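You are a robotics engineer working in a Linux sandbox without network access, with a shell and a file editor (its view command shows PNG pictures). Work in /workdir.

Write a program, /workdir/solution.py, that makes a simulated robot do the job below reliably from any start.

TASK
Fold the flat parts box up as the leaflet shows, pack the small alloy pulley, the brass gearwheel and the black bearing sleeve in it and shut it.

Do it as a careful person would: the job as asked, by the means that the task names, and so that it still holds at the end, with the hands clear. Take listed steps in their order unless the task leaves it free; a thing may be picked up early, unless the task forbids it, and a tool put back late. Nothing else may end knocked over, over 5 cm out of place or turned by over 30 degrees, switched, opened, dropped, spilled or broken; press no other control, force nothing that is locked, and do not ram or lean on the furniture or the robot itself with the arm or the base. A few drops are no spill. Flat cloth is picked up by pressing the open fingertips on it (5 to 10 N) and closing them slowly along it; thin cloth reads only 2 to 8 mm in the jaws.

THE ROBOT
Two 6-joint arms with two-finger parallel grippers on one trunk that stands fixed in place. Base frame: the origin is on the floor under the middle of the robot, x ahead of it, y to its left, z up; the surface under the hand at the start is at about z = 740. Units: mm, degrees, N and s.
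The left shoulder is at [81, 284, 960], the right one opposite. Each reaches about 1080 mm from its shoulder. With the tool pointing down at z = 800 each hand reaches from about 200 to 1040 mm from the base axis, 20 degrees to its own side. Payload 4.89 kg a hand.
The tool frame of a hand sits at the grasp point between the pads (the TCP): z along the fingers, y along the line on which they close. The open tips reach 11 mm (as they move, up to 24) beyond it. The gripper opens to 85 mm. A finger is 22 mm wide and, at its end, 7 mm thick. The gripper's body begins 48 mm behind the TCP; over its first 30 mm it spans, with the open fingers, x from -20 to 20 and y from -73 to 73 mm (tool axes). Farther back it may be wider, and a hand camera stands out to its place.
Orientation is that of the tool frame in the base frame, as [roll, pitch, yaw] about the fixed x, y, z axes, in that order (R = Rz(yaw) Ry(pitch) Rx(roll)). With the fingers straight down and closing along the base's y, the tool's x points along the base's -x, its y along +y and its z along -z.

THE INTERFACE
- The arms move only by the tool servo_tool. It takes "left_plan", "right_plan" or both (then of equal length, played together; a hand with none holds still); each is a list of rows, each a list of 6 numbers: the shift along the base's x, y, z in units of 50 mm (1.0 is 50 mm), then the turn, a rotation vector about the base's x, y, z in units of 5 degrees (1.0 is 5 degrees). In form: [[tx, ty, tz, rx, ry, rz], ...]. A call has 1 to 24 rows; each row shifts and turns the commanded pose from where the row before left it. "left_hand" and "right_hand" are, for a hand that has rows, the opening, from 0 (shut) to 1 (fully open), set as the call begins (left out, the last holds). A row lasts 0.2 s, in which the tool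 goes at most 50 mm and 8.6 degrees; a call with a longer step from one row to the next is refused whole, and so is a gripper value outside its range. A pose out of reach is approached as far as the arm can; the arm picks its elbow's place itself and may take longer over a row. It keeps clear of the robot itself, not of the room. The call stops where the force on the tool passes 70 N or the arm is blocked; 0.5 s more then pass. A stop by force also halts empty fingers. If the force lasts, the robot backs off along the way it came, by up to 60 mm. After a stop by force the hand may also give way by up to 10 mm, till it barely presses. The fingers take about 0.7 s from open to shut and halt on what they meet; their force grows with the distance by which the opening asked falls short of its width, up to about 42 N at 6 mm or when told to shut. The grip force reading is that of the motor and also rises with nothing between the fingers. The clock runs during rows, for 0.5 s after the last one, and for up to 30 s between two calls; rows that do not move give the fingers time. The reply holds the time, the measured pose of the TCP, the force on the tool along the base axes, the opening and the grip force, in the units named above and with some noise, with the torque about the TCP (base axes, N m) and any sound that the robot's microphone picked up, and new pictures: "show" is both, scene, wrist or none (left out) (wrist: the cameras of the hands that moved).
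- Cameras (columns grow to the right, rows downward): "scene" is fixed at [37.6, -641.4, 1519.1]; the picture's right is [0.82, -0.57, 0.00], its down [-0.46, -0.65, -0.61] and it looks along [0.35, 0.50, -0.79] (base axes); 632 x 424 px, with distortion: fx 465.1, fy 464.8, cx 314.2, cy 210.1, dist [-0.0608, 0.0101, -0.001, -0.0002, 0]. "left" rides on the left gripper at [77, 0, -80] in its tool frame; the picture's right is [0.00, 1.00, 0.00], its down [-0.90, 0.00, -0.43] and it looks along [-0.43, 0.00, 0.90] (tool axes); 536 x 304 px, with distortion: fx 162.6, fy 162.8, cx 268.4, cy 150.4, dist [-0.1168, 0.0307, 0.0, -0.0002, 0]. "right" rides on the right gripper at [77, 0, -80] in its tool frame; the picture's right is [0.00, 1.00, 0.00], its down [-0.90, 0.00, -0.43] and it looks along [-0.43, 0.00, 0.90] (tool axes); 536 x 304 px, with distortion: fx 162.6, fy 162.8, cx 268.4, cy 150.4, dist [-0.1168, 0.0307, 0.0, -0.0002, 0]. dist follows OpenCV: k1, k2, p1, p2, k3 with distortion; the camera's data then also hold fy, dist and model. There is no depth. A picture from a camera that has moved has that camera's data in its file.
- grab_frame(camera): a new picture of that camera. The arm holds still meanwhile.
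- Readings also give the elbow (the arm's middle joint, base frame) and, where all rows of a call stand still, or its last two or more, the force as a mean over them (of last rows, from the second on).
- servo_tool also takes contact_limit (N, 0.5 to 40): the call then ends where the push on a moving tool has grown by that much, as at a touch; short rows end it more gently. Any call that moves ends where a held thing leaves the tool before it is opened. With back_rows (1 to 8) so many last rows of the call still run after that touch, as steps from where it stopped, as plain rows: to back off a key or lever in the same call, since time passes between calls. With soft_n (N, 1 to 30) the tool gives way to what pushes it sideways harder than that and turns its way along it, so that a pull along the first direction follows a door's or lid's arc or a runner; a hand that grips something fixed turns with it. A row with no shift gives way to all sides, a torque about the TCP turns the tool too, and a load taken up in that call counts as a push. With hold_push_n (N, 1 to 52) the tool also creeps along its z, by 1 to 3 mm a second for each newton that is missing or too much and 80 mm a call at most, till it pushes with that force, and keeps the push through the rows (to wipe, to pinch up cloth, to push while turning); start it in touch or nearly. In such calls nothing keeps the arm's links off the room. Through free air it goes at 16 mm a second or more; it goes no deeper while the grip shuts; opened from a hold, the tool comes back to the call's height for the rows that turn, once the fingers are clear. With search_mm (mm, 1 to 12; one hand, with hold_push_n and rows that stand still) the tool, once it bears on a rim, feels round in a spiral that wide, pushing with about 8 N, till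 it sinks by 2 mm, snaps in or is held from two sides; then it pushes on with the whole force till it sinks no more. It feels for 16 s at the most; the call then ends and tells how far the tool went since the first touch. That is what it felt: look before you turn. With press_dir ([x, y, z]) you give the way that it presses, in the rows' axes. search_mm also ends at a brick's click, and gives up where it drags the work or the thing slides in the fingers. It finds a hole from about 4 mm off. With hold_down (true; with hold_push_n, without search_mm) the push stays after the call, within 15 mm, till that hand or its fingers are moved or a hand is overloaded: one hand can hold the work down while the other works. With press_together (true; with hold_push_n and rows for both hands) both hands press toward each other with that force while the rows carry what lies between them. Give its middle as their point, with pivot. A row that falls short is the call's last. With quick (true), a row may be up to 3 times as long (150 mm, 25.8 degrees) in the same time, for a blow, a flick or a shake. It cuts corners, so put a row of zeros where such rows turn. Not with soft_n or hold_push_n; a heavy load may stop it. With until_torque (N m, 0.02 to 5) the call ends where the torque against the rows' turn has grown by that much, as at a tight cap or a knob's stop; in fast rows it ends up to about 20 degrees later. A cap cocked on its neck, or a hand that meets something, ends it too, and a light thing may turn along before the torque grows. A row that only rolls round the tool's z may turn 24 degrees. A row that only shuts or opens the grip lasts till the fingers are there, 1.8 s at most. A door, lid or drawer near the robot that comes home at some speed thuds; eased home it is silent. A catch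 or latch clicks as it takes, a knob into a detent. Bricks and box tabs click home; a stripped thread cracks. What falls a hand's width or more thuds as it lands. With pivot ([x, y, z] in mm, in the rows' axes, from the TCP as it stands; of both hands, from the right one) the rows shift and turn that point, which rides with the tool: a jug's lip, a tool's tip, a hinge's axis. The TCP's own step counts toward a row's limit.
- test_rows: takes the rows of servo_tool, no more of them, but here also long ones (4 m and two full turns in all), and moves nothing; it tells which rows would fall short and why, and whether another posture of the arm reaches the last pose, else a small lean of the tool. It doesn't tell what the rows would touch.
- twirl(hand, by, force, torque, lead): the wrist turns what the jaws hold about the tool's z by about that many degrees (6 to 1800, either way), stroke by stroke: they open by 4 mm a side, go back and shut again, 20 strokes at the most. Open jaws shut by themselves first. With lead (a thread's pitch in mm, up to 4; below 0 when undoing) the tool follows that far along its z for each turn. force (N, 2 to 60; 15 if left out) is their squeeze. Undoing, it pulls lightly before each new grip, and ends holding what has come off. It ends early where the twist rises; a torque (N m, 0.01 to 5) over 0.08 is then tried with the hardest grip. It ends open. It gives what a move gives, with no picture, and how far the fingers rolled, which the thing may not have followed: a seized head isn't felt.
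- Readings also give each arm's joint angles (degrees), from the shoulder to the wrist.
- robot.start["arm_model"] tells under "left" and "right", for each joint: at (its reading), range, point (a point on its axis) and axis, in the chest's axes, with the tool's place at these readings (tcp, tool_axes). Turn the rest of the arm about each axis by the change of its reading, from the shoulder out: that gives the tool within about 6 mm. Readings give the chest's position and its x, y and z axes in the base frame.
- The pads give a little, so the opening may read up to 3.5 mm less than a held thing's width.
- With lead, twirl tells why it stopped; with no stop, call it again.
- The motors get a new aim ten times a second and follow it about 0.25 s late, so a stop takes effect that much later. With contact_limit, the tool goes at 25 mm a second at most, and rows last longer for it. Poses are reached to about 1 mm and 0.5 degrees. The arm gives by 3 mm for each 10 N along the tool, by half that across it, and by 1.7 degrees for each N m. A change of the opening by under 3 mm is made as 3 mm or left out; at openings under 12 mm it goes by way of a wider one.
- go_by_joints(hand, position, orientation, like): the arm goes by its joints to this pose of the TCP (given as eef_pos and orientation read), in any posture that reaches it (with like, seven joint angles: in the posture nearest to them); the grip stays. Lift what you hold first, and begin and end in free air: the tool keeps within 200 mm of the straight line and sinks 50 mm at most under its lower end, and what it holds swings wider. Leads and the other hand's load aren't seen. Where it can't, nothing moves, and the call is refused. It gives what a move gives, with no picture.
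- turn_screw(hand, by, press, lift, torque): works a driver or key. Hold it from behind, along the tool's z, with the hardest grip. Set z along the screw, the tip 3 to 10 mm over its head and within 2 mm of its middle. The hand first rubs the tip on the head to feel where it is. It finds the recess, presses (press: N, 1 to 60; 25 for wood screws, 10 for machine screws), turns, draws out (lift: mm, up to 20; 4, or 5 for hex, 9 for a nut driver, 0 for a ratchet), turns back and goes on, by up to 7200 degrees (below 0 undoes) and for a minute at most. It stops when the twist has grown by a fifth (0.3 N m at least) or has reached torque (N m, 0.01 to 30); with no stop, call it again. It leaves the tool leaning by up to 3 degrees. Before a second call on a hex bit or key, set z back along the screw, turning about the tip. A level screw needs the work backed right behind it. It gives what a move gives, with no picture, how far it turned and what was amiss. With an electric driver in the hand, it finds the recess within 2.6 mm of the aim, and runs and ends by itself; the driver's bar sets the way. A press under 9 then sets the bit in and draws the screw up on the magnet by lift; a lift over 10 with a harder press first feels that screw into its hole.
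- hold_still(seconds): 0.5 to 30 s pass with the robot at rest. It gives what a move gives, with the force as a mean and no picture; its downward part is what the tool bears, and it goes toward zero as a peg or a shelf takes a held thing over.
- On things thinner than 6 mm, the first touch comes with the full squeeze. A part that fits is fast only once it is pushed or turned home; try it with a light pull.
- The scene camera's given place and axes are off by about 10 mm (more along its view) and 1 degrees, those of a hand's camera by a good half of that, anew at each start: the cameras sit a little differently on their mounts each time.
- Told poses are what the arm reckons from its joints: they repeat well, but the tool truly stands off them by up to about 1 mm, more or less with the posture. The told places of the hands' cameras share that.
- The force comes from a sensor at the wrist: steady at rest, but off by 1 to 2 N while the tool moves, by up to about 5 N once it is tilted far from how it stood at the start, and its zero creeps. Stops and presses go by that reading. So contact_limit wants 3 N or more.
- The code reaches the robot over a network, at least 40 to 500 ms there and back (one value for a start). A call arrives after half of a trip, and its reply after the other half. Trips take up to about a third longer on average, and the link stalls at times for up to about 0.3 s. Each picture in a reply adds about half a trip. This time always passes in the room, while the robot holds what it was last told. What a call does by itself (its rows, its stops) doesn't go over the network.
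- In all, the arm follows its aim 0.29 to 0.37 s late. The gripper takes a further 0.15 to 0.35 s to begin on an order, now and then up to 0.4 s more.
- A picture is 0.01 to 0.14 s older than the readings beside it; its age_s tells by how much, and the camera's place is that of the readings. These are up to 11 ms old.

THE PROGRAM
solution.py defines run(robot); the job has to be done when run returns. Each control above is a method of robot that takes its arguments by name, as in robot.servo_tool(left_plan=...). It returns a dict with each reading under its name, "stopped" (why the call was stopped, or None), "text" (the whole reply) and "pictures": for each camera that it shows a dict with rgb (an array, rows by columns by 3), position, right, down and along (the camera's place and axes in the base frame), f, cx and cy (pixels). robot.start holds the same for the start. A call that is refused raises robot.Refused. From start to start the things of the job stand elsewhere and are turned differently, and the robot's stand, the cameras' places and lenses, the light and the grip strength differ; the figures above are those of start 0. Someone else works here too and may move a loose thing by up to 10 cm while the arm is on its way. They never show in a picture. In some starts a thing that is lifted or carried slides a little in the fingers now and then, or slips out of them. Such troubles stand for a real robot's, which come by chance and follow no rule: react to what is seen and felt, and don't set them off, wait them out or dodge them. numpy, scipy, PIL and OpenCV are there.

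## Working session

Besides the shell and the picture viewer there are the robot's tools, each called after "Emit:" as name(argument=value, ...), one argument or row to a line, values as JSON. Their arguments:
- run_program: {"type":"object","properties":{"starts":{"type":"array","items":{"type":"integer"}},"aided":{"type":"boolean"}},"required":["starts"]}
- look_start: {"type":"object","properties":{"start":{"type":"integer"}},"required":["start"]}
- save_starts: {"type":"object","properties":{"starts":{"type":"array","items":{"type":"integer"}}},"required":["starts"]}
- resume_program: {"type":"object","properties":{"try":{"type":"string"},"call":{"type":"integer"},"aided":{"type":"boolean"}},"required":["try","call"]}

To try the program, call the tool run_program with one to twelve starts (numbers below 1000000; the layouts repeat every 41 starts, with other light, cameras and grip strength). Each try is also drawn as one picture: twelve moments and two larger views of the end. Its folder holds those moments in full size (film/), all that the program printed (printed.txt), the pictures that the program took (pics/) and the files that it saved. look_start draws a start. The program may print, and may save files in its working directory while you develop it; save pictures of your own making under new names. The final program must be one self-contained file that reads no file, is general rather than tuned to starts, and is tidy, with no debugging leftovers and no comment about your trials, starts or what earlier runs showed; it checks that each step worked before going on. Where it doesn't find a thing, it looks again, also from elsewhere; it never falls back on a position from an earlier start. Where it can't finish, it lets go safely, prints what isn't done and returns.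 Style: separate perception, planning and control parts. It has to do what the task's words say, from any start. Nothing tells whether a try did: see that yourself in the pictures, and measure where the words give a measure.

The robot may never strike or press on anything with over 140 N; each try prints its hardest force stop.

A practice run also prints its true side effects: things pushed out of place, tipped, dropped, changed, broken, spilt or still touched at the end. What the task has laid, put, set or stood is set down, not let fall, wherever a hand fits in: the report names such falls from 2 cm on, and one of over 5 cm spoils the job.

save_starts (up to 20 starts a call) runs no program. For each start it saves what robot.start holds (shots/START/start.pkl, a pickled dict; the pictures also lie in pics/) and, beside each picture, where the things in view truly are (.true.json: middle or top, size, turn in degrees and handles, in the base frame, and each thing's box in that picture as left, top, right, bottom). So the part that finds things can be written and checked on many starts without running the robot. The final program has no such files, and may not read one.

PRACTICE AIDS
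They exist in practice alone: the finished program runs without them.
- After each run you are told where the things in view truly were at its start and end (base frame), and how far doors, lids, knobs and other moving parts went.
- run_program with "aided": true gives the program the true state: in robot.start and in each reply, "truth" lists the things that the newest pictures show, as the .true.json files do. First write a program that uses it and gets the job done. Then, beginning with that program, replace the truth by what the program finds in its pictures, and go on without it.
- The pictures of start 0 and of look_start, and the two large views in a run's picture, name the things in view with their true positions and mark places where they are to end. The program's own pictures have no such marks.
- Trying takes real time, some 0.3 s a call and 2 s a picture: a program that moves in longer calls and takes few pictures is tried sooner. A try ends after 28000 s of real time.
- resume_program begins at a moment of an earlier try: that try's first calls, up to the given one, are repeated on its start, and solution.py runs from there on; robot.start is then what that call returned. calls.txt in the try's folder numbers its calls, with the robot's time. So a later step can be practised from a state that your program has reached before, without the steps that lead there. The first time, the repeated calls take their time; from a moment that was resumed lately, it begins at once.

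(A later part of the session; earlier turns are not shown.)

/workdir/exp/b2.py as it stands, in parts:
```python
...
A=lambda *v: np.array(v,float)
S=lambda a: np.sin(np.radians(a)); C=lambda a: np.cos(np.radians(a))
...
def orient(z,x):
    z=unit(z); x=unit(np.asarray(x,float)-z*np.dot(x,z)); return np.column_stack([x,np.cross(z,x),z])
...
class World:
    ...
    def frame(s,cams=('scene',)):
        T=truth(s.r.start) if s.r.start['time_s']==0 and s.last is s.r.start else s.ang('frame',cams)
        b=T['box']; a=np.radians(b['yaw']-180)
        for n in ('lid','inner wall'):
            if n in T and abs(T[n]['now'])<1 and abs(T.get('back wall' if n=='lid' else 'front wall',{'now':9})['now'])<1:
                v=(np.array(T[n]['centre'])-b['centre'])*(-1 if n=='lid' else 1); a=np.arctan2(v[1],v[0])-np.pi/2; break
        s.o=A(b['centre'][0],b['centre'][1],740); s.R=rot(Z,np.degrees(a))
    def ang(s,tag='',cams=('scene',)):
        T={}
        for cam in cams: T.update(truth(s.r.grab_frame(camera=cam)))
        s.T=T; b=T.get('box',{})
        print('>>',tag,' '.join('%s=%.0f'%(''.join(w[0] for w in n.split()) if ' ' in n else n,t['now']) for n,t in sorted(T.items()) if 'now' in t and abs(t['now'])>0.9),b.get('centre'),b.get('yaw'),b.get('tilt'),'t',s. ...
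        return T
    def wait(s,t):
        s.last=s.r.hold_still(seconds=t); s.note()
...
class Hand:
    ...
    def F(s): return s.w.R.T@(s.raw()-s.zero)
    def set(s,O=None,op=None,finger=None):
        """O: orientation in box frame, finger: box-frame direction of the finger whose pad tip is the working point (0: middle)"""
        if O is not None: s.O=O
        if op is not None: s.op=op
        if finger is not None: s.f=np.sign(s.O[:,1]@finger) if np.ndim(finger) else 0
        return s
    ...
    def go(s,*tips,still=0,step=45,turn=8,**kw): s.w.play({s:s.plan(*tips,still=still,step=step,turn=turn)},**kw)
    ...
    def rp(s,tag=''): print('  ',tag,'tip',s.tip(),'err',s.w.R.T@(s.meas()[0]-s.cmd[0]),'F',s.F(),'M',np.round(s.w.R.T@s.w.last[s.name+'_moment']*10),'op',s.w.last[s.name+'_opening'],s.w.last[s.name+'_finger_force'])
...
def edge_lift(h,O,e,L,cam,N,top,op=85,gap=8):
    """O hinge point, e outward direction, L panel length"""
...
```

View /workdir/v/m.png

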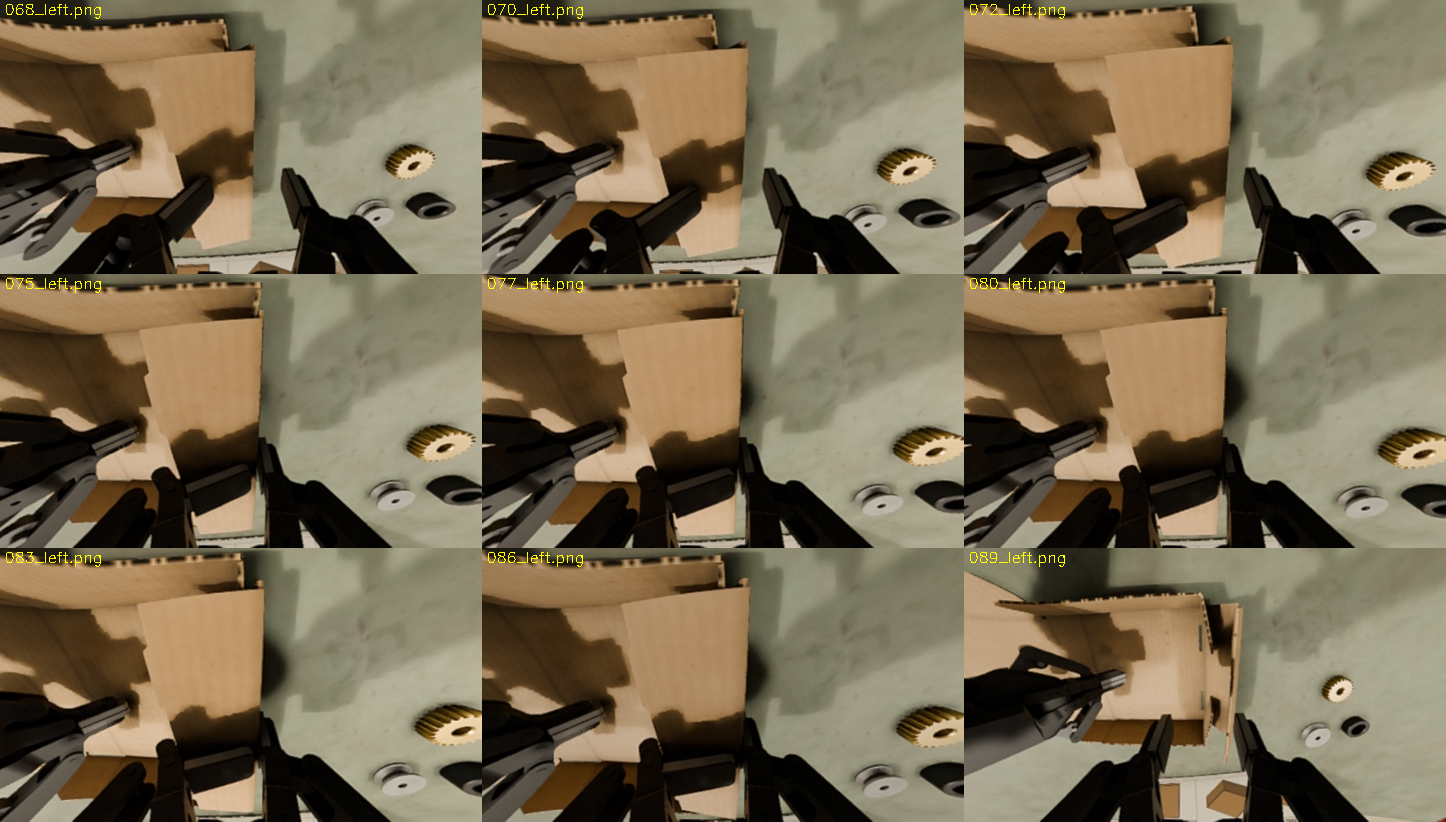

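```bash
cd /workdir
cat > exp/f2.py <<'EOF'
def lean(g,cam=-X): return orient(-Z*C(g)-Y*S(g),cam)
def run(robot):
    w=World(robot); w.frame(); L,R=w.L,w.Rt; h=L
    P,r0=edge_lift(L,A(0,142.5,0),Y,54.5,-X,17,62)
    h.go(P(64,52)); h.set(lean(20),0,0); h.go(P(72,40),still=3); 
    Q=lambda y,z: A(0,y,z)
    h.go(Q(210,6),Q(192,8),Q(170,18),Q(155,25),still=2); h.rp(); w.ang('under',('left',))
    h.go(Q(140,32),Q(125,38),still=2); h.rp(); w.ang('',('left',))
    h.go(Q(110,42),Q(92,44),still=10); h.rp(); w.ang('wall up',('left',))
    h.go(Q(105,44),Q(112,70),(Q(100,88),lean(0)),still=2); h.set(lean(0)); h.rp(); w.ang('',('left',))
    for y,z in ((85,86),(70,76),(62,64),(60,52),(62,42),(66,35)):
        h.go(Q(y,z),step=8,still=2); h.rp((y,z)); w.ang('',('left',))
    w.wait(3)
    h.go(Q(62,50),Q(70,80),Q(90,115),step=20); w.ang('released',('left',)); w.wait(0.5)
EOF
cat exp/b2.py exp/f2.py > solution.py
```

```text
(no output)
```

Emit:
resume_program(
  try="018_start1",
  call=34,
  aided=true,
)

```text
start 1: the program ran to its end; ended at 138 s after 32 calls; force stops 0; side effects: parts box is still touched; picture: runs/024_start1/film.png
truly, at the start (base frame, mm): flat parts box middle [430.0, -211.0, 741.0], turned 179.0 degrees; small alloy pulley middle [574.0, 94.0, 748.0], turned -22.0 degrees; flat parts box inside top [430.0, -212.0, 743.0], turned 179.0 degrees; brass gearwheel middle [469.0, 100.0, 748.0], turned 33.0 degrees; black bearing sleeve middle [558.0, 176.0, 748.0], turned -41.0 degrees; flat parts box left back ear middle [546.0, -326.0, 741.0], turned to 0.0 degrees (shut 90.0, open 0.0); flat parts box left side middle [549.0, -213.0, 741.0], turned to 0.0 degrees (shut 90.0, open 0.0); leaflet middle [789.0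, -98.0, 873.0], turned -84.0 degrees; flat parts box left lid wing middle [533.0, -438.0, 741.0], turned to 0.0 degrees (shut 90.0, open 0.0); flat parts box back wall middle [428.0, -324.0, 741.0], turned to -0.0 degrees (shut 90.0, open 0.0); flat parts box left front ear middle [551.0, -101.0, 741.0], turned to -0.0 degrees (shut 90.0, open 0.0); flat parts box lid middle [426.0, -432.0, 741.0], turned to 0.0 degrees (shut 90.0, open 0.0); flat parts box front wall middle [433.0, -97.0, 741.0], turned to -0.0 degrees (shut 90.0, open 0.0); flat parts box wall top middle [434.0, -67.0, 741.0], turned to -0.0 degrees (shut 90.0, open 0.0); flat parts box inner wall middle [434.0, -38.0, 741.0], turned to -0.0 degrees (shut 90.0, open 0.0); flat parts box right back ear middle [310.0, -321.0, 741.0], turned to 0.0 degrees (shut 90.0, open 0.0)
truly, at the end (base frame, mm): flat parts box middle [431.0, -213.0, 741.0], turned 179.0 degrees; small alloy pulley middle [574.0, 94.0, 748.0], turned -22.0 degrees; flat parts box inside top [431.0, -215.0, 743.0], turned 179.0 degrees; brass gearwheel middle [469.0, 100.0, 748.0], turned 33.0 degrees; black bearing sleeve middle [558.0, 176.0, 748.0], turned -41.0 degrees; flat parts box back wall middle [428.0, -326.0, 742.0], turned to 0.4 degrees (shut 90.0, open 0.0); flat parts box inner wall middle [434.0, -77.0, 800.0], turned to 58.6 degrees (shut 90.0, open 0.0); flat parts box right side middle [334.0, -211.0, 768.0], turned to 78.0 degrees (shut 90.0, open 0.0); flat parts box left side middle [528.0, -216.0, 768.0], turned to 77.9 degrees (shut 90.0, open 0.0); flat parts box right back ear middle [331.0, -323.0, 767.0], turned to -0.5 degrees (shut 90.0, open 0.0); flat parts box left back ear middle [525.0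, -328.0, 767.0], turned to -0.6 degrees (shut 90.0, open 0.0); flat parts box wall top middle [434.0, -79.0, 772.0], turned to 0.7 degrees (shut 90.0, open 0.0); flat parts box front wall middle [433.0, -104.0, 756.0], turned to 32.1 degrees (shut 90.0, open 0.0); flat parts box right front ear middle [364.0, -121.0, 773.0], turned to 75.4 degrees (shut 90.0, open 0.0); flat parts box left front ear middle [502.0, -125.0, 773.0], turned to 75.8 degrees (shut 90.0, open 0.0); flat parts box lid middle [425.0, -434.0, 742.0], turned to -0.4 degrees (shut 90.0, open 0.0)
truly, parts that move: flat parts box left back ear turns from 90 (shut) to 0 (open) degrees: 0 at the start, -0.6 to 0 on the way, -0.6 at the end; flat parts box left side turns from 90 (shut) to 0 (open) degrees: 0 at the start, 0 to 89 on the way, 77.9 at the end; flat parts box left lid wing turns from 90 (shut) to 0 (open) degrees: 0 at the start, 0 to 0 on the way, 0 at the end; flat parts box back wall turns from 90 (shut) to 0 (open) degrees: -0 at the start, -0 to 0.4 on the way, 0.4 at the end; flat parts box left front ear turns from 90 (shut) to 0 (open) degrees: -0 at the start, -0 to 128.2 on the way, 75.8 at the end; flat parts box lid turns from 90 (shut) to 0 (open) degrees: 0 at the start, -0.4 to 0 on the way, -0.4 at the end; flat parts box front wall turns from 90 (shut) to 0 (open) degrees: -0 at the start, -0.1 to 65 on the way, 32.1 at the end; flat parts box wall top turns from 90 (shut) to 0 (open) degrees: -0 at the start, -0.3 to 14.1 on the way, 0.7 at the end
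>> frame lfe=76 ls=80 rfe=75 rs=80 [430.0, -211.0, 741.0] 179.0 0 t 90.8
   table tip [ -0.5 204.9  -0.4] err [-0.2 -0.2  1.7] F [-1.6  0.5  4. ] M [ 1. -0.  0.] op 85.1 0.8
   edge tip [ -0.8 197.1  -0.2] err [-0.8  3.7  0.6] F [-1.2 13.1  5. ] M [3. 1. 0.] op 85.5 0.8
   load tip [ -0.6 196.7  -0.1] err [-0.6  5.1  0.5] F [-2.  16.9  5.8] M [3. 1. 1.] op 85.5 1.1
   top tip [ -0.3 167.6  47. ] err [-0.3  1.8  2.9] F [-2.6  9.   9.5] M [4. 1. 1.] op 85.5 0.6
    tip [  0.4 155.3  24.8] err [ 0.4  0.4 -0.3] F [-1.2  5.7  1.5] M [-0.  1. -0.] op 0.0 22.2
>> under fw=10 iw=60 lfe=76 ls=80 rfe=75 rs=80 [431.0, -214.0, 741.0] 179.0 0 t 110.0
    tip [  0.5 126.6  38.9] err [0.6 1.6 0.9] F [-1.3 10.1  4.6] M [ 0.  0. -0.] op 0.0 21.4
>>  fw=29 iw=104 lfe=77 ls=80 rfe=76 rs=80 wt=14 [431.0, -214.0, 741.0] 179.0 0 t 112.0
    tip [ 0.6 93.2 57.1] err [ 0.6  1.4 13. ] F [-5.9 13.4 31.6] M [ 1.  2. -0.] op 0.0 21.7
>> wall up fw=65 iw=103 lfe=128 ls=89 rfe=127 rs=89 wt=14 [431.0, -214.0, 741.0] 179.0 0 t 115.6
    tip [ 0.3 99.1 87.6] err [ 0.3 -0.8 -0.4] F [-0.6  1.7  0.4] M [-0.  1. -0.] op 0.0 21.8
>>  fw=49 iw=74 lfe=78 ls=79 rfe=78 rs=79 [431.0, -214.0, 741.0] 179.0 0 t 118.1
   (85, 86) tip [ 0.4 84.6 86.1] err [ 0.4 -0.3  0.1] F [-0.8  1.4  0.8] M [-0.  1.  0.] op 0.0 21.8
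>>  fw=50 iw=78 lfe=78 ls=78 rfe=78 rs=78 [431.0, -214.0, 741.0] 179.0 0 t 120.1
   (70, 76) tip [ 0.3 69.4 75.8] err [ 0.3 -0.5 -0.2] F [-0.1  0.3  0.8] M [-0.  1.  0.] op 0.0 21.5
>>  fw=32 iw=59 lfe=76 ls=78 rfe=75 rs=78 [431.0, -214.0, 741.0] 179.0 0 t 122.5
   (62, 64) tip [ 0.1 61.7 64.1] err [ 0.1 -0.2  0.1] F [-0.5  0.4  0.2] M [-1.  1.  0.] op 0.0 21.4
>>  fw=32 iw=59 lfe=76 ls=78 rfe=75 rs=78 [431.0, -214.0, 741.0] 179.0 0 t 124.5
   (60, 52) tip [-0.3 59.5 51.9] err [-0.3 -0.4 -0.1] F [-0.7  0.8  0.1] M [-1.  1.  0.] op 0.0 21.3
>>  fw=32 iw=59 lfe=76 ls=78 rfe=75 rs=78 [431.0, -214.0, 741.0] 179.0 0 t 126.5
   (62, 42) tip [-0.  61.6 41.8] err [-0.  -0.3 -0.2] F [-0.9  0.4  0.2] M [-0.  0.  0.] op 0.0 21.5
>>  fw=32 iw=59 lfe=76 ls=78 rfe=75 rs=78 [431.0, -213.0, 741.0] 179.0 0 t 128.5
   (66, 35) tip [ 0.2 65.6 34.9] err [ 0.2 -0.3 -0.1] F [-0.6  0.1 -0.1] M [0. 1. 0.] op 0.0 21.8
>>  fw=32 iw=59 lfe=76 ls=78 rfe=75 rs=78 [431.0, -213.0, 741.0] 179.0 0 t 130.5
>> released fw=32 iw=59 lfe=76 ls=78 rfe=75 rs=78 [431.0, -213.0, 741.0] 179.0 0 t 136.6
```

```bash
cd /workdir && cat > exp/f2.py <<'EOF'
def lean(g,cam=-X): return orient(-Z*C(g)-Y*S(g),cam)
def run(robot):
    w=World(robot); w.frame(); L,R=w.L,w.Rt; h=L
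    P,r0=edge_lift(L,A(0,142.5,0),Y,54.5,-X,17,62)
    h.go(P(64,52)); h.set(lean(0),0,0); h.go(P(72,40),still=3); 
    Q=lambda y,z: A(0,y,z)
    h.go(Q(208,5),Q(195,8),Q(180,24),Q(165,44),Q(141,62),step=10,still=2); h.rp(); w.ang('33',('left',))
    h.go(Q(122,74),Q(95,81),step=10,still=2); h.rp(); w.ang('70',('left',))
    h.go(Q(80,81),Q(66,77),step=10,still=10); h.rp(); w.ang('wall up',('left',))
    for y,z in ((58,66),(54,56),(55,47),(59,40),(63,34)):
        h.go(Q(y,z),step=8,still=2); h.rp((y,z)); w.ang('',('left',))
    w.wait(3)
    h.go(Q(58,50),Q(66,78),Q(90,115),step=20); w.ang('released',('left',)); w.wait(0.5)
EOF
cat exp/b2.py exp/f2.py > solution.py
```

```text
(no output)
```

Emit:
resume_program(
  try="018_start1",
  call=34,
  aided=true,
)

```text
start 1: the program ran to its end; ended at 129 s after 23 calls; force stops 0; side effects: parts box is still touched; parts box inner is still touched; picture: runs/025_start1/film.png
truly, at the start (base frame, mm): flat parts box middle [430.0, -211.0, 741.0], turned 179.0 degrees; small alloy pulley middle [574.0, 94.0, 748.0], turned -22.0 degrees; flat parts box inside top [430.0, -212.0, 743.0], turned 179.0 degrees; brass gearwheel middle [469.0, 100.0, 748.0], turned 33.0 degrees; black bearing sleeve middle [558.0, 176.0, 748.0], turned -41.0 degrees; flat parts box left back ear middle [546.0, -326.0, 741.0], turned to 0.0 degrees (shut 90.0, open 0.0); flat parts box left side middle [549.0, -213.0, 741.0], turned to 0.0 degrees (shut 90.0, open 0.0); leaflet middle [789.0, -98.0, 873.0], turned -84.0 degrees; flat parts box left lid wing middle [533.0, -438.0, 741.0], turned to 0.0 degrees (shut 90.0, open 0.0); flat parts box back wall middle [428.0, -324.0, 741.0], turned to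 -0.0 degrees (shut 90.0, open 0.0); flat parts box left front ear middle [551.0, -101.0, 741.0], turned to -0.0 degrees (shut 90.0, open 0.0); flat parts box lid middle [426.0, -432.0, 741.0], turned to 0.0 degrees (shut 90.0, open 0.0); flat parts box front wall middle [433.0, -97.0, 741.0], turned to -0.0 degrees (shut 90.0, open 0.0); flat parts box wall top middle [434.0, -67.0, 741.0], turned to -0.0 degrees (shut 90.0, open 0.0); flat parts box inner wall middle [434.0, -38.0, 741.0], turned to -0.0 degrees (shut 90.0, open 0.0); flat parts box right back ear middle [310.0, -321.0, 741.0], turned to 0.0 degrees (shut 90.0, open 0.0)
truly, at the end (base frame, mm): flat parts box middle [431.0, -212.0, 741.0], turned 179.0 degrees; small alloy pulley middle [574.0, 94.0, 748.0], turned -22.0 degrees; flat parts box inside top [431.0, -214.0, 743.0], turned 179.0 degrees; brass gearwheel middle [469.0, 100.0, 748.0], turned 33.0 degrees; black bearing sleeve middle [558.0, 176.0, 748.0], turned -41.0 degrees; flat parts box inner wall middle [432.0, -158.0, 798.0], turned to 67.6 degrees (shut 90.0, open 0.0); flat parts box wall top middle [432.0, -131.0, 798.0], turned to 22.7 degrees (shut 90.0, open 0.0); flat parts box front wall middle [432.0, -127.0, 768.0], turned to 94.0 degrees (shut 90.0, open 0.0); flat parts box back wall middle [428.0, -325.0, 742.0], turned to 0.4 degrees (shut 90.0, open 0.0); flat parts box left front ear middle [502.0, -142.0, 772.0], turned to 112.1 degrees (shut 90.0, open 0.0); flat parts box right front ear middle [363.0, -138.0, 772.0], turned to 112.1 degrees (shut 90.0, open 0.0); flat parts box right side middle [334.0, -210.0, 768.0], turned to 79.9 degrees (shut 90.0, open 0.0); flat parts box left side middle [527.0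, -214.0, 768.0], turned to 79.9 degrees (shut 90.0, open 0.0); flat parts box right back ear middle [332.0, -323.0, 767.0], turned to -0.5 degrees (shut 90.0, open 0.0); flat parts box left back ear middle [524.0, -327.0, 767.0], turned to -0.6 degrees (shut 90.0, open 0.0); flat parts box lid middle [426.0, -433.0, 742.0], turned to -0.4 degrees (shut 90.0, open 0.0)
truly, parts that move: flat parts box left back ear turns from 90 (shut) to 0 (open) degrees: 0 at the start, -0.6 to 0 on the way, -0.6 at the end; flat parts box left side turns from 90 (shut) to 0 (open) degrees: 0 at the start, 0 to 79.9 on the way, 79.9 at the end; flat parts box left lid wing turns from 90 (shut) to 0 (open) degrees: 0 at the start, 0 to 0 on the way, 0 at the end; flat parts box back wall turns from 90 (shut) to 0 (open) degrees: -0 at the start, -0 to 0.4 on the way, 0.4 at the end; flat parts box left front ear turns from 90 (shut) to 0 (open) degrees: -0 at the start, -0 to 112.1 on the way, 112.1 at the end; flat parts box lid turns from 90 (shut) to 0 (open) degrees: 0 at the start, -0.4 to 0 on the way, -0.4 at the end; flat parts box front wall turns from 90 (shut) to 0 (open) degrees: -0 at the start, -0.1 to 94.9 on the way, 94 at the end; flat parts box wall top turns from 90 (shut) to 0 (open) degrees: -0 at the start, -0.3 to 22.7 on the way, 22.7 at the end
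>> frame lfe=76 ls=80 rfe=75 rs=80 [430.0, -211.0, 741.0] 179.0 0 t 90.8
   table tip [ -0.5 204.9  -0.4] err [-0.2 -0.2  1.7] F [-1.6  0.5  4. ] M [ 1. -0.  0.] op 85.1 0.8
   edge tip [ -0.8 197.1  -0.2] err [-0.8  3.7  0.6] F [-1.2 13.1  5. ] M [3. 1. 0.] op 85.5 0.8
   load tip [ -0.6 196.7  -0.1] err [-0.6  5.1  0.5] F [-2.  16.9  5.8] M [3. 1. 1.] op 85.5 1.1
   top tip [ -0.3 167.6  47. ] err [-0.3  1.8  2.9] F [-2.6  9.   9.5] M [4. 1. 1.] op 85.5 0.6
    tip [  0.5 141.2  61.9] err [ 0.4  0.2 -0.1] F [-0.1  3.3  0.7] M [-0.  0.  0.] op 0.0 21.8
>> 33 fw=35 iw=52 lfe=76 ls=80 rfe=75 rs=80 [430.0, -212.0, 741.0] 179.0 0 t 112.0
    tip [ 0.4 94.3 80.8] err [ 0.4 -0.6 -0.2] F [-1.   1.7  1.4] M [-0.  1. -0.] op 0.0 21.4
>> 70 fw=75 iw=41 lfe=85 ls=76 rfe=85 rs=75 [430.0, -212.0, 741.0] 179.0 0 t 114.8
    tip [ 1.  66.1 77.4] err [0.9 0.1 0.4] F [-0.8  4.8  2.3] M [ 0. -0. -0.] op 0.0 21.5
>> wall up fw=91 iw=45 lfe=93 ls=76 rfe=93 rs=76 wt=10 [430.0, -212.0, 741.0] 179.0 0 t 118.8
   (58, 66) tip [ 0.8 57.7 67.5] err [ 0.7 -0.3  1.5] F [1.  2.1 5.1] M [0. 1. 0.] op 0.0 21.4
>>  fw=94 iw=59 lfe=107 ls=76 rfe=107 rs=76 wt=14 [430.0, -212.0, 741.0] 179.0 0 t 120.8
   (54, 56) tip [ 0.8 56.1 64.1] err [0.7 2.  8.1] F [-3.2 12.1 20.8] M [2. 3. 0.] op 0.0 18.2
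>>  fw=95 iw=62 lfe=109 ls=76 rfe=109 rs=76 wt=17 [430.0, -212.0, 741.0] 179.0 0 t 122.8
   (55, 47) tip [ 0.9 55.2 62.1] err [ 0.8  0.3 15.1] F [-4.9 11.3 36.1] M [-2.  3. -0.] op 0.0 18.0
>>  fw=95 iw=62 lfe=111 ls=77 rfe=111 rs=77 wt=21 [430.0, -212.0, 741.0] 179.0 0 t 124.8
   (59, 40) tip [ 1.1 55.2 60.4] err [ 0.9 -3.5 20.4] F [-6.4  3.2 44.6] M [0. 4. 0.] op 0.0 18.0
>>  fw=94 iw=65 lfe=112 ls=79 rfe=112 rs=79 wt=22 [431.0, -212.0, 741.0] 179.0 0 t 126.8
SHORT left [ 432.1 -154.9  823.4] [ 431.1 -148.   798. ]
```

```bash
cd /workdir && head -12 runs/018_start1/calls.txt; cat > exp/f4.py <<'EOF'
def run(robot):
    w=World(robot); w.frame(); L,R=w.L,w.Rt; h=L
    sx=-1; e=X*sx
    P,r0=edge_lift(h,A(91.5*sx,45,0),e,53.5,Y,17,50)
    h.go(P(62,44)); h.set(orient(-Z,Y),0,0); h.go(P(68,40),still=3)
    def T(a,r=42):
        if a<=90: return P(53.5*C(a)+1.5*S(a)+4.5,max(4,1.5+53.5*S(a)-12))
        return P(r*C(a)+1.5*S(a)+4.5,1.5+r*S(a)-1.5*C(a))
    h.go(P(66,4),*[T(a) for a in range(20,141,10)],still=2); h.rp(140); w.ang('140',('left',))
    for a in (150,160,170,180):
        h.go(T(a),step=3,still=2); h.rp(a); w.ang(a,('left',))
        if h.F()[2]>22: break
    top=a
    for hold in (1,5,15):
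        w.wait(hold)
        h.go(*[T(a) for a in range(top,69,-20)]); w.ang('free after %d'%hold,('left',))
        if hold==15: break
        h.go(*[T(a) for a in range(80,top+1,10)],still=2); h.rp(top)
    w.wait(10); w.ang('later',('left',))
EOF
cat exp/b2.py exp/f4.py > solution.py
```

```text
1 4.4 s servo_tool
2 6.2 s servo_tool
3 7.9 s servo_tool
4 9.6 s servo_tool
5 11.2 s servo_tool
6 12.9 s servo_tool
7 15.5 s servo_tool
8 17.6 s servo_tool
9 20.4 s servo_tool
10 22.1 s servo_tool
11 27.1 s servo_tool
12 32.0 s servo_tool
```

Emit:
resume_program(
  try="018_start1",
  call=6,
  aided=true,
)

```text
start 1: the program ran to its end; ended at 92 s after 31 calls; force stops 0; side effects: parts box is still touched; picture: runs/026_start1/film.png
truly, at the start (base frame, mm): flat parts box middle [430.0, -211.0, 741.0], turned 179.0 degrees; small alloy pulley middle [574.0, 94.0, 748.0], turned -22.0 degrees; flat parts box inside top [430.0, -212.0, 743.0], turned 179.0 degrees; brass gearwheel middle [469.0, 100.0, 748.0], turned 33.0 degrees; black bearing sleeve middle [558.0, 176.0, 748.0], turned -41.0 degrees; flat parts box left back ear middle [546.0, -326.0, 741.0], turned to 0.0 degrees (shut 90.0, open 0.0); flat parts box left side middle [549.0, -213.0, 741.0], turned to 0.0 degrees (shut 90.0, open 0.0); leaflet middle [789.0, -98.0, 873.0], turned -84.0 degrees; flat parts box left lid wing middle [533.0, -438.0, 741.0], turned to 0.0 degrees (shut 90.0, open 0.0); flat parts box back wall middle [428.0, -324.0, 741.0], turned to -0.0 degrees (shut 90.0, open 0.0); flat parts box left front ear middle [551.0, -101.0, 741.0], turned to -0.0 degrees (shut 90.0, open 0.0); flat parts box lid middle [426.0, -432.0, 741.0], turned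 to 0.0 degrees (shut 90.0, open 0.0); flat parts box front wall middle [433.0, -97.0, 741.0], turned to -0.0 degrees (shut 90.0, open 0.0); flat parts box wall top middle [434.0, -67.0, 741.0], turned to -0.0 degrees (shut 90.0, open 0.0); flat parts box inner wall middle [434.0, -38.0, 741.0], turned to -0.0 degrees (shut 90.0, open 0.0); flat parts box right back ear middle [310.0, -321.0, 741.0], turned to 0.0 degrees (shut 90.0, open 0.0)
truly, at the end (base frame, mm): flat parts box middle [432.0, -211.0, 741.0], turned 178.0 degrees; small alloy pulley middle [574.0, 94.0, 748.0], turned -22.0 degrees; flat parts box inside top [432.0, -213.0, 743.0], turned 178.0 degrees; brass gearwheel middle [469.0, 100.0, 748.0], turned 33.0 degrees; black bearing sleeve middle [558.0, 176.0, 748.0], turned -41.0 degrees; flat parts box right side middle [344.0, -208.0, 768.0], turned to 96.7 degrees (shut 90.0, open 0.0); flat parts box back wall middle [429.0, -325.0, 741.0], turned to 0.3 degrees (shut 90.0, open 0.0); flat parts box right front ear middle [327.0, -104.0, 770.0], turned to -45.2 degrees (shut 90.0, open 0.0); flat parts box right back ear middle [320.0, -312.0, 770.0], turned to -45.2 degrees (shut 90.0, open 0.0); flat parts box left side middle [550.0, -215.0, 742.0], turned to 0.2 degrees (shut 90.0, open 0.0); flat parts box left back ear middle [546.0, -328.0, 742.0], turned to 0.2 degrees (shut 90.0, open 0.0); flat parts box front wall middle [436.0, -98.0, 742.0], turned to 0.0 degrees (shut 90.0, open 0.0); flat parts box wall top middle [437.0, -68.0, 742.0], turned to -0.0 degrees (shut 90.0, open 0.0); flat parts box lid middle [425.0, -432.0, 742.0], turned to -0.3 degrees (shut 90.0, open 0.0); flat parts box inner wall middle [438.0, -39.0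, 742.0], turned to -0.0 degrees (shut 90.0, open 0.0); flat parts box right lid wing middle [317.0, -432.0, 742.0], turned to -0.0 degrees (shut 90.0, open 0.0)
truly, parts that move: flat parts box left back ear turns from 90 (shut) to 0 (open) degrees: 0 at the start, 0 to 0.2 on the way, 0.2 at the end; flat parts box left side turns from 90 (shut) to 0 (open) degrees: 0 at the start, 0 to 0.2 on the way, 0.2 at the end; flat parts box left lid wing turns from 90 (shut) to 0 (open) degrees: 0 at the start, 0 to 0 on the way, -0 at the end; flat parts box back wall turns from 90 (shut) to 0 (open) degrees: -0 at the start, -0 to 0.3 on the way, 0.3 at the end; flat parts box left front ear turns from 90 (shut) to 0 (open) degrees: -0 at the start, -0 to -0 on the way, -0 at the end; flat parts box lid turns from 90 (shut) to 0 (open) degrees: 0 at the start, -0.3 to 0 on the way, -0.3 at the end; flat parts box front wall turns from 90 (shut) to 0 (open) degrees: -0 at the start, -0 to 0.1 on the way, 0 at the end; flat parts box wall top turns from 90 (shut) to 0 (open) degrees: -0 at the start, -0 to -0 on the way, -0 at the end
>> frame  [431.0, -211.0, 741.0] 179.0 0 t 12.9
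   table tip [-153.    45.1   -0.4] err [ 0.3 -0.1  1.6] F [ 1.  -0.6  2.7] M [0. 2. 0.] op 85.5 0.2
   edge tip [-144.7   45.3   -0.1] err [-3.3  0.1  1. ] F [-9.7 -0.4  4.1] M [-0.  2.  0.] op 85.5 1.0
   load tip [-144.5   45.4   -0.2] err [-5.1  0.   0.7] F [-15.    1.7   5.4] M [ 0.  4. -0.] op 85.5 0.5
   top tip [-126.2   46.3   38.4] err [-3.8  0.8  1.6] F [-10.    2.2   5.2] M [ 0.  4. -1.] op 85.5 0.0
   140 tip [-66.7  44.7  30.7] err [-1.7 -0.3  1.1] F [-4.7  0.5  3. ] M [-0.  0.  0.] op 0.0 21.7
>> 140 rbe=-3 rfe=-3 rs=136 [432.0, -211.0, 741.0] 178.0 0 t 34.7
   150 tip [-62.7  44.8  26.3] err [-2.2 -0.2  2.5] F [-8.8  0.1  8.1] M [-1.  2. -0.] op 0.0 21.8
>> 150 rbe=-17 rfe=-17 rs=143 [432.0, -211.0, 741.0] 178.0 0 t 36.9
   160 tip [-60.   45.1  22.4] err [-2.8  0.2  5.1] F [-10.8   1.   13.6] M [1. 1. 0.] op 0.0 21.7
>> 160 rbe=-37 rfe=-37 rs=149 [432.0, -211.0, 741.0] 178.0 0 t 39.1
   170 tip [-56.6  45.   15.9] err [-1.5  0.   5.6] F [-6.3  1.8 12.6] M [-0.  2.  0.] op 0.0 21.8
>> 170 rbe=-73 rfe=-73 rs=160 [432.0, -211.0, 741.0] 178.0 0 t 41.3
   180 tip [-55.7  44.7  14.2] err [-1.6 -0.2 11.2] F [-9.2  4.6 24.9] M [1. 3. 0.] op 0.0 21.9
>> 180 rbe=-79 rfe=-79 rs=162 [432.0, -211.0, 741.0] 178.0 0 t 43.5
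>> free after 1 rbe=-43 rfe=-43 rs=95 [432.0, -211.0, 741.0] 178.0 0 t 47.7
   180 tip [-54.9  45.2  14.4] err [-0.8  0.3 11.4] F [-7.3  5.2 24.8] M [2. 2. 0.] op 0.0 21.6
>> free after 5 rbe=-45 rfe=-45 rs=97 [432.0, -211.0, 741.0] 178.0 0 t 59.3
   180 tip [-55.1  45.3  14.3] err [-1.   0.4 11.3] F [-7.3  5.9 25.5] M [0. 2. 0.] op 0.0 22.0
>> free after 15 rbe=-45 rfe=-45 rs=97 [432.0, -211.0, 741.0] 178.0 0 t 80.9
>> later rbe=-45 rfe=-45 rs=97 [432.0, -211.0, 741.0] 178.0 0 t 92.0
```

```bash
cd /workdir
cat >> exp/b2.py <<'EOF'
def lean(g,cam=-X): return orient(-Z*C(g)-Y*S(g),cam)
def side(w,h,sx):
    e=X*sx
    P,r0=edge_lift(h,A(91.5*sx,45,0),e,53.5,Y,18,50)
    d=r0-53.5
    h.go(P(62+d,44)); h.set(orient(-Z,Y),0,0); h.go(P(68+d,40),still=3)
    def T(a,r=42):
        if a<=90: return P(d+53.5*C(a)+1.5*S(a)+4.5,max(4,1.5+53.5*S(a)-12))
        return P(d+r*C(a)+1.5*S(a)+4.5,1.5+r*S(a)-1.5*C(a))
    h.go(P(66+d,4),*[T(a) for a in list(range(20,141,12))+[148,155,161]],still=2); h.rp('over'); w.wait(4)
    h.go(*[T(a) for a in range(150,69,-20)],P(25,90))
def ear(w,h,sx,sy,top=142):
    h.set(orient(-Z,Y*sy),0,0)
    def tip(a,r=40,z=14):
        d=A(-sx*S(a),sy*C(a),0); m=A(sx*C(a),sy*S(a),0)
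        return A(91.5*sx,83*sy,z)+d*r+m*(1.5+11*abs(m[1])+7*abs(m[0]))
    h.go(tip(0,z=90)+X*sx*28,tip(0)+X*sx*28,*[tip(a) for a in np.linspace(0,top,12)],still=2); h.rp('ear'); w.wait(2)
    h.go(*[tip(a) for a in np.linspace(top,60,5)[1:]],tip(60,z=90))
EOF
cat > exp/f2.py <<'EOF'
def run(robot):
    w=World(robot); w.frame(); L,R=w.L,w.Rt; h=L
    for sx in (-1,1): side(w,L,sx); w.ang('side',('left',))
    for sx in (1,-1): ear(w,L,sx,1)
    L.set(orient(-Z,-X),85,0); L.go((0,160,120)); w.ang('ears',('left',)); w.wait(0.5)
    P,r0=edge_lift(L,A(0,142.5,0),Y,54.5,-X,17,62)
    h.go(P(64,52)); h.set(lean(0),0,0); h.go(P(72,40),still=3); 
    Q=lambda y,z: A(0,y,z)
    h.go(Q(208,5),Q(195,8),Q(180,24),Q(165,44),Q(141,62),Q(122,74),Q(95,81),Q(80,81),Q(69,78),step=10,still=10); h.rp(); w.ang('wall up',('left',))
    for y,z in ((62,68),(58,56),(58,47),(61,40),(65,34)):
        h.go(Q(y,z),step=8,still=2); h.rp((y,z)); w.ang('',('left',))
        if h.F()[2]>20: break
    w.wait(3)
    h.go(Q(58,50),Q(66,78),Q(90,115),step=20); w.ang('released',('left',)); w.wait(0.5)
EOF
cat exp/b2.py exp/f2.py > solution.py
```

```text
(no output)
```

Emit:
resume_program(
  try="018_start1",
  call=6,
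  aided=true,
)

```text
start 1: the program ran to its end; ended at 136 s after 52 calls; force stops 0; side effects: parts box is still touched; picture: runs/027_start1/film.png
truly, at the start (base frame, mm): flat parts box middle [430.0, -211.0, 741.0], turned 179.0 degrees; small alloy pulley middle [574.0, 94.0, 748.0], turned -22.0 degrees; flat parts box inside top [430.0, -212.0, 743.0], turned 179.0 degrees; brass gearwheel middle [469.0, 100.0, 748.0], turned 33.0 degrees; black bearing sleeve middle [558.0, 176.0, 748.0], turned -41.0 degrees; flat parts box left back ear middle [546.0, -326.0, 741.0], turned to 0.0 degrees (shut 90.0, open 0.0); flat parts box left side middle [549.0, -213.0, 741.0], turned to 0.0 degrees (shut 90.0, open 0.0); leaflet middle [789.0, -98.0, 873.0], turned -84.0 degrees; flat parts box left lid wing middle [533.0, -438.0, 741.0], turned to 0.0 degrees (shut 90.0, open 0.0); flat parts box back wall middle [428.0, -324.0, 741.0], turned to -0.0 degrees (shut 90.0, open 0.0); flat parts box left front ear middle [551.0, -101.0, 741.0], turned to -0.0 degrees (shut 90.0, open 0.0); flat parts box lid middle [426.0, -432.0, 741.0], turned to 0.0 degrees (shut 90.0, open 0.0); flat parts box front wall middle [433.0, -97.0, 741.0], turned to -0.0 degrees (shut 90.0, open 0.0); flat parts box wall top middle [434.0, -67.0, 741.0], turned to -0.0 degrees (shut 90.0, open 0.0); flat parts box inner wall middle [434.0, -38.0, 741.0], turned to -0.0 degrees (shut 90.0, open 0.0); flat parts box right back ear middle [310.0, -321.0, 741.0], turned to 0.0 degrees (shut 90.0, open 0.0)
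truly, at the end (base frame, mm): flat parts box middle [430.0, -212.0, 741.0], turned 179.0 degrees; small alloy pulley middle [574.0, 94.0, 748.0], turned -22.0 degrees; flat parts box inside top [430.0, -214.0, 743.0], turned 179.0 degrees; brass gearwheel middle [469.0, 100.0, 748.0], turned 33.0 degrees; black bearing sleeve middle [558.0, 176.0, 748.0], turned -41.0 degrees; flat parts box back wall middle [428.0, -325.0, 742.0], turned to 0.4 degrees (shut 90.0, open 0.0); flat parts box inner wall middle [433.0, -98.0, 815.0], turned to 41.8 degrees (shut 90.0, open 0.0); flat parts box wall top middle [433.0, -92.0, 787.0], turned to 13.8 degrees (shut 90.0, open 0.0); flat parts box right side middle [336.0, -210.0, 768.0], turned to 83.5 degrees (shut 90.0, open 0.0); flat parts box left side middle [524.0, -214.0, 768.0], turned to 84.7 degrees (shut 90.0, open 0.0); flat parts box front wall middle [432.0, -109.0, 763.0], turned to 52.2 degrees (shut 90.0, open 0.0); flat parts box left back ear middle [530.0, -325.0, 767.0], turned to -16.5 degrees (shut 90.0, open 0.0); flat parts box right back ear middle [320.0, -319.0, 766.0], turned to -27.5 degrees (shut 90.0, open 0.0); flat parts box left front ear middle [497.0, -127.0, 771.0], turned to 83.3 degrees (shut 90.0, open 0.0); flat parts box right front ear middle [366.0, -124.0, 771.0], turned to 82.4 degrees (shut 90.0, open 0.0); flat parts box lid middle [426.0, -433.0, 742.0], turned to -0.4 degrees (shut 90.0, open 0.0)
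truly, parts that move: flat parts box left back ear turns from 90 (shut) to 0 (open) degrees: 0 at the start, -38.4 to 0.2 on the way, -16.5 at the end; flat parts box left side turns from 90 (shut) to 0 (open) degrees: 0 at the start, 0 to 149.5 on the way, 84.7 at the end; flat parts box left lid wing turns from 90 (shut) to 0 (open) degrees: 0 at the start, 0 to 0 on the way, -0 at the end; flat parts box back wall turns from 90 (shut) to 0 (open) degrees: -0 at the start, -0 to 0.4 on the way, 0.4 at the end; flat parts box left front ear turns from 90 (shut) to 0 (open) degrees: -0 at the start, -38.4 to 146.2 on the way, 83.3 at the end; flat parts box lid turns from 90 (shut) to 0 (open) degrees: 0 at the start, -0.4 to 0 on the way, -0.4 at the end; flat parts box front wall turns from 90 (shut) to 0 (open) degrees: -0 at the start, -0.1 to 91.9 on the way, 52.2 at the end; flat parts box wall top turns from 90 (shut) to 0 (open) degrees: -0 at the start, -0.3 to 29 on the way, 13.8 at the end
5.     0.1] err [-4.9  0.   0.5] F [-15.1  -0.4   2.8] M [-0.  2. -0.] op 85.5 0.5
   top tip [-125.8   45.5   38.7] err [-3.5  0.4  1.5] F [-10.7   1.6   5.6] M [ 0.  4. -1.] op 85.5 0.6
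   over tip [-60.1  44.8  22.2] err [-3.4 -0.1  5.6] F [-12.9   3.6  17.2] M [1. 3. 0.] op 0.0 22.5
>> side rbe=-28 rfe=-28 rs=89 [432.0, -211.0, 741.0] 178.0 0 t 41.9
   table tip [154.1  45.   -0.1] err [ 0.8 -0.3  1.9] F [-0.4  0.9  4.1] M [-1. -1. -0.] op 85.5 0.1
   edge tip [144.8  45.1   0.1] err [ 3.6 -0.1  1.1] F [ 8.7 -0.6  0.4] M [ 0.  0. -1.] op 85.5 0.1
   load tip [143.6  46.    0.7] err [4.6 0.7 1.6] F [12.4  1.  -0. ] M [-0. -0. -0.] op 85.5 0.0
   top tip [125.9  45.6  38.5] err [3.8 0.3 1.7] F [8.5 2.5 3.3] M [-1. -1.  1.] op 85.5 0.3
   over tip [60.9 44.7 23.8] err [ 4.1 -0.3  7.2] F [ 7.9  2.7 14.3] M [-0. -0.  0.] op 0.0 21.7
>> side lbe=-17 lfe=-17 ls=86 rbe=-28 rfe=-28 rs=89 [430.0, -211.0, 741.0] 179.0 0 t 71.4
   ear tip [56.  59.6 14.6] err [ 0.1 -0.4  0.6] F [-0.2  1.9  1.3] M [-2.  1.  0.] op 0.0 20.9
   ear tip [-54.6  60.3  14. ] err [1.5 0.2 0. ] F [0.2 1.5 1. ] M [-1.  1.  0.] op 0.0 21.8
>> ears lbe=-17 lfe=83 ls=86 rbe=-28 rfe=81 rs=84 [430.0, -211.0, 741.0] 179.0 0 t 95.2
   table tip [  0.3 204.4  -0.3] err [ 0.4 -0.7  1.8] F [0.3 0.1 3.4] M [1. 2. 0.] op 85.1 0.4
   edge tip [  0.4 196.9  -0.2] err [0.6 3.5 0.7] F [-0.5 13.   4.9] M [ 2.  0. -0.] op 85.5 0.7
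   load tip [  0.3 196.5  -0.2] err [0.5 4.9 0.5] F [ 0.4 18.4  5.2] M [ 3.  0. -0.] op 85.5 0.4
   top tip [  0.5 167.8  46.4] err [0.5 2.1 2.5] F [-1.3  8.6  8.9] M [5. 0. 0.] op 85.5 0.1
    tip [ 1.1 69.2 77.6] err [ 1.1  0.2 -0.4] F [-0.1  2.6  1.2] M [ 1.  2. -0.] op 0.0 23.2
>> wall up fw=91 iw=42 lbe=-17 lfe=91 ls=84 rbe=-28 rfe=91 rs=82 wt=9 [430.0, -212.0, 741.0] 179.0 0 t 122.1
   (62, 68) tip [ 1.3 62.5 69. ] err [1.3 0.5 1. ] F [0.8 2.9 4.3] M [1. 1. 0.] op 0.0 23.0
>>  fw=92 iw=56 lbe=-17 lfe=103 ls=84 rbe=-28 rfe=100 rs=82 wt=15 [430.0, -212.0, 741.0] 179.0 0 t 124.3
   (58, 56) tip [ 1.2 57.4 58.3] err [ 1.1 -0.6  2.3] F [0.1 2.  6.8] M [1. 1. 0.] op 0.0 22.6
>>  fw=92 iw=70 lbe=-17 lfe=106 ls=83 rbe=-28 rfe=103 rs=82 wt=27 [430.0, -212.0, 741.0] 179.0 0 t 126.3
   (58, 47) tip [ 1.3 57.3 56.4] err [ 1.2 -0.7  9.4] F [-2.   5.2 22. ] M [2. 2. 0.] op 0.0 22.3
>>  fw=92 iw=73 lbe=-17 lfe=106 ls=84 rbe=-28 rfe=102 rs=83 wt=28 [430.0, -212.0, 741.0] 179.0 0 t 128.4
>> released fw=52 iw=42 lbe=-16 lfe=83 ls=85 rbe=-28 rfe=82 rs=84 [430.0, -212.0, 741.0] 179.0 0 t 134.5
```

```bash
cd /workdir
python3 - <<'EOF'
s=open('exp/b2.py').read()
s=s.replace("[148,155,161]],still=2); h.rp('over'); w.wait(4)","[148,156,164]],still=2); h.rp('over'); w.wait(5)")
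i=s.rindex('def ear(')
s=s[:i]+'''def ear(w,h,sx,sy,top=144):
    h.set(orient(-Z,Y*sy),0,0)
    def tip(a,r=40,z=12):
        d=A(-sx*S(a),sy*C(a),0); m=A(sx*C(a),sy*S(a),0); g=np.interp(a,[50,110],[0,16])
        return A(91.5*sx,83*sy,z)+d*r+m*(1.5+11*abs(m[1])+5*abs(m[0])),orient(-Z*C(g)+X*sx*S(g),Y*sy)
    p=tip(0)[0]+X*sx*32
    h.go(p+Z*80,p,*[tip(a) for a in np.linspace(0,top,12)],still=2); h.rp('ear'); w.ang('ear',(h.name,)); w.wait(2)
    h.go(*[tip(a) for a in np.linspace(top,60,5)[1:]],tip(60,z=90)[0])
'''
open('exp/b2.py','w').write(s)
s=open('exp/f2.py').read()
s=s.replace("Q(80,81),Q(69,78)","Q(84,81),Q(75,79)").replace("((62,68),(58,56),(58,47),(61,40),(65,34))","((69,69),(65,58),(64,48),(66,40),(70,34))")
open('exp/f2.py','w').write(s)
EOF
cat exp/b2.py exp/f2.py > solution.py
```

```text
(no output)
```

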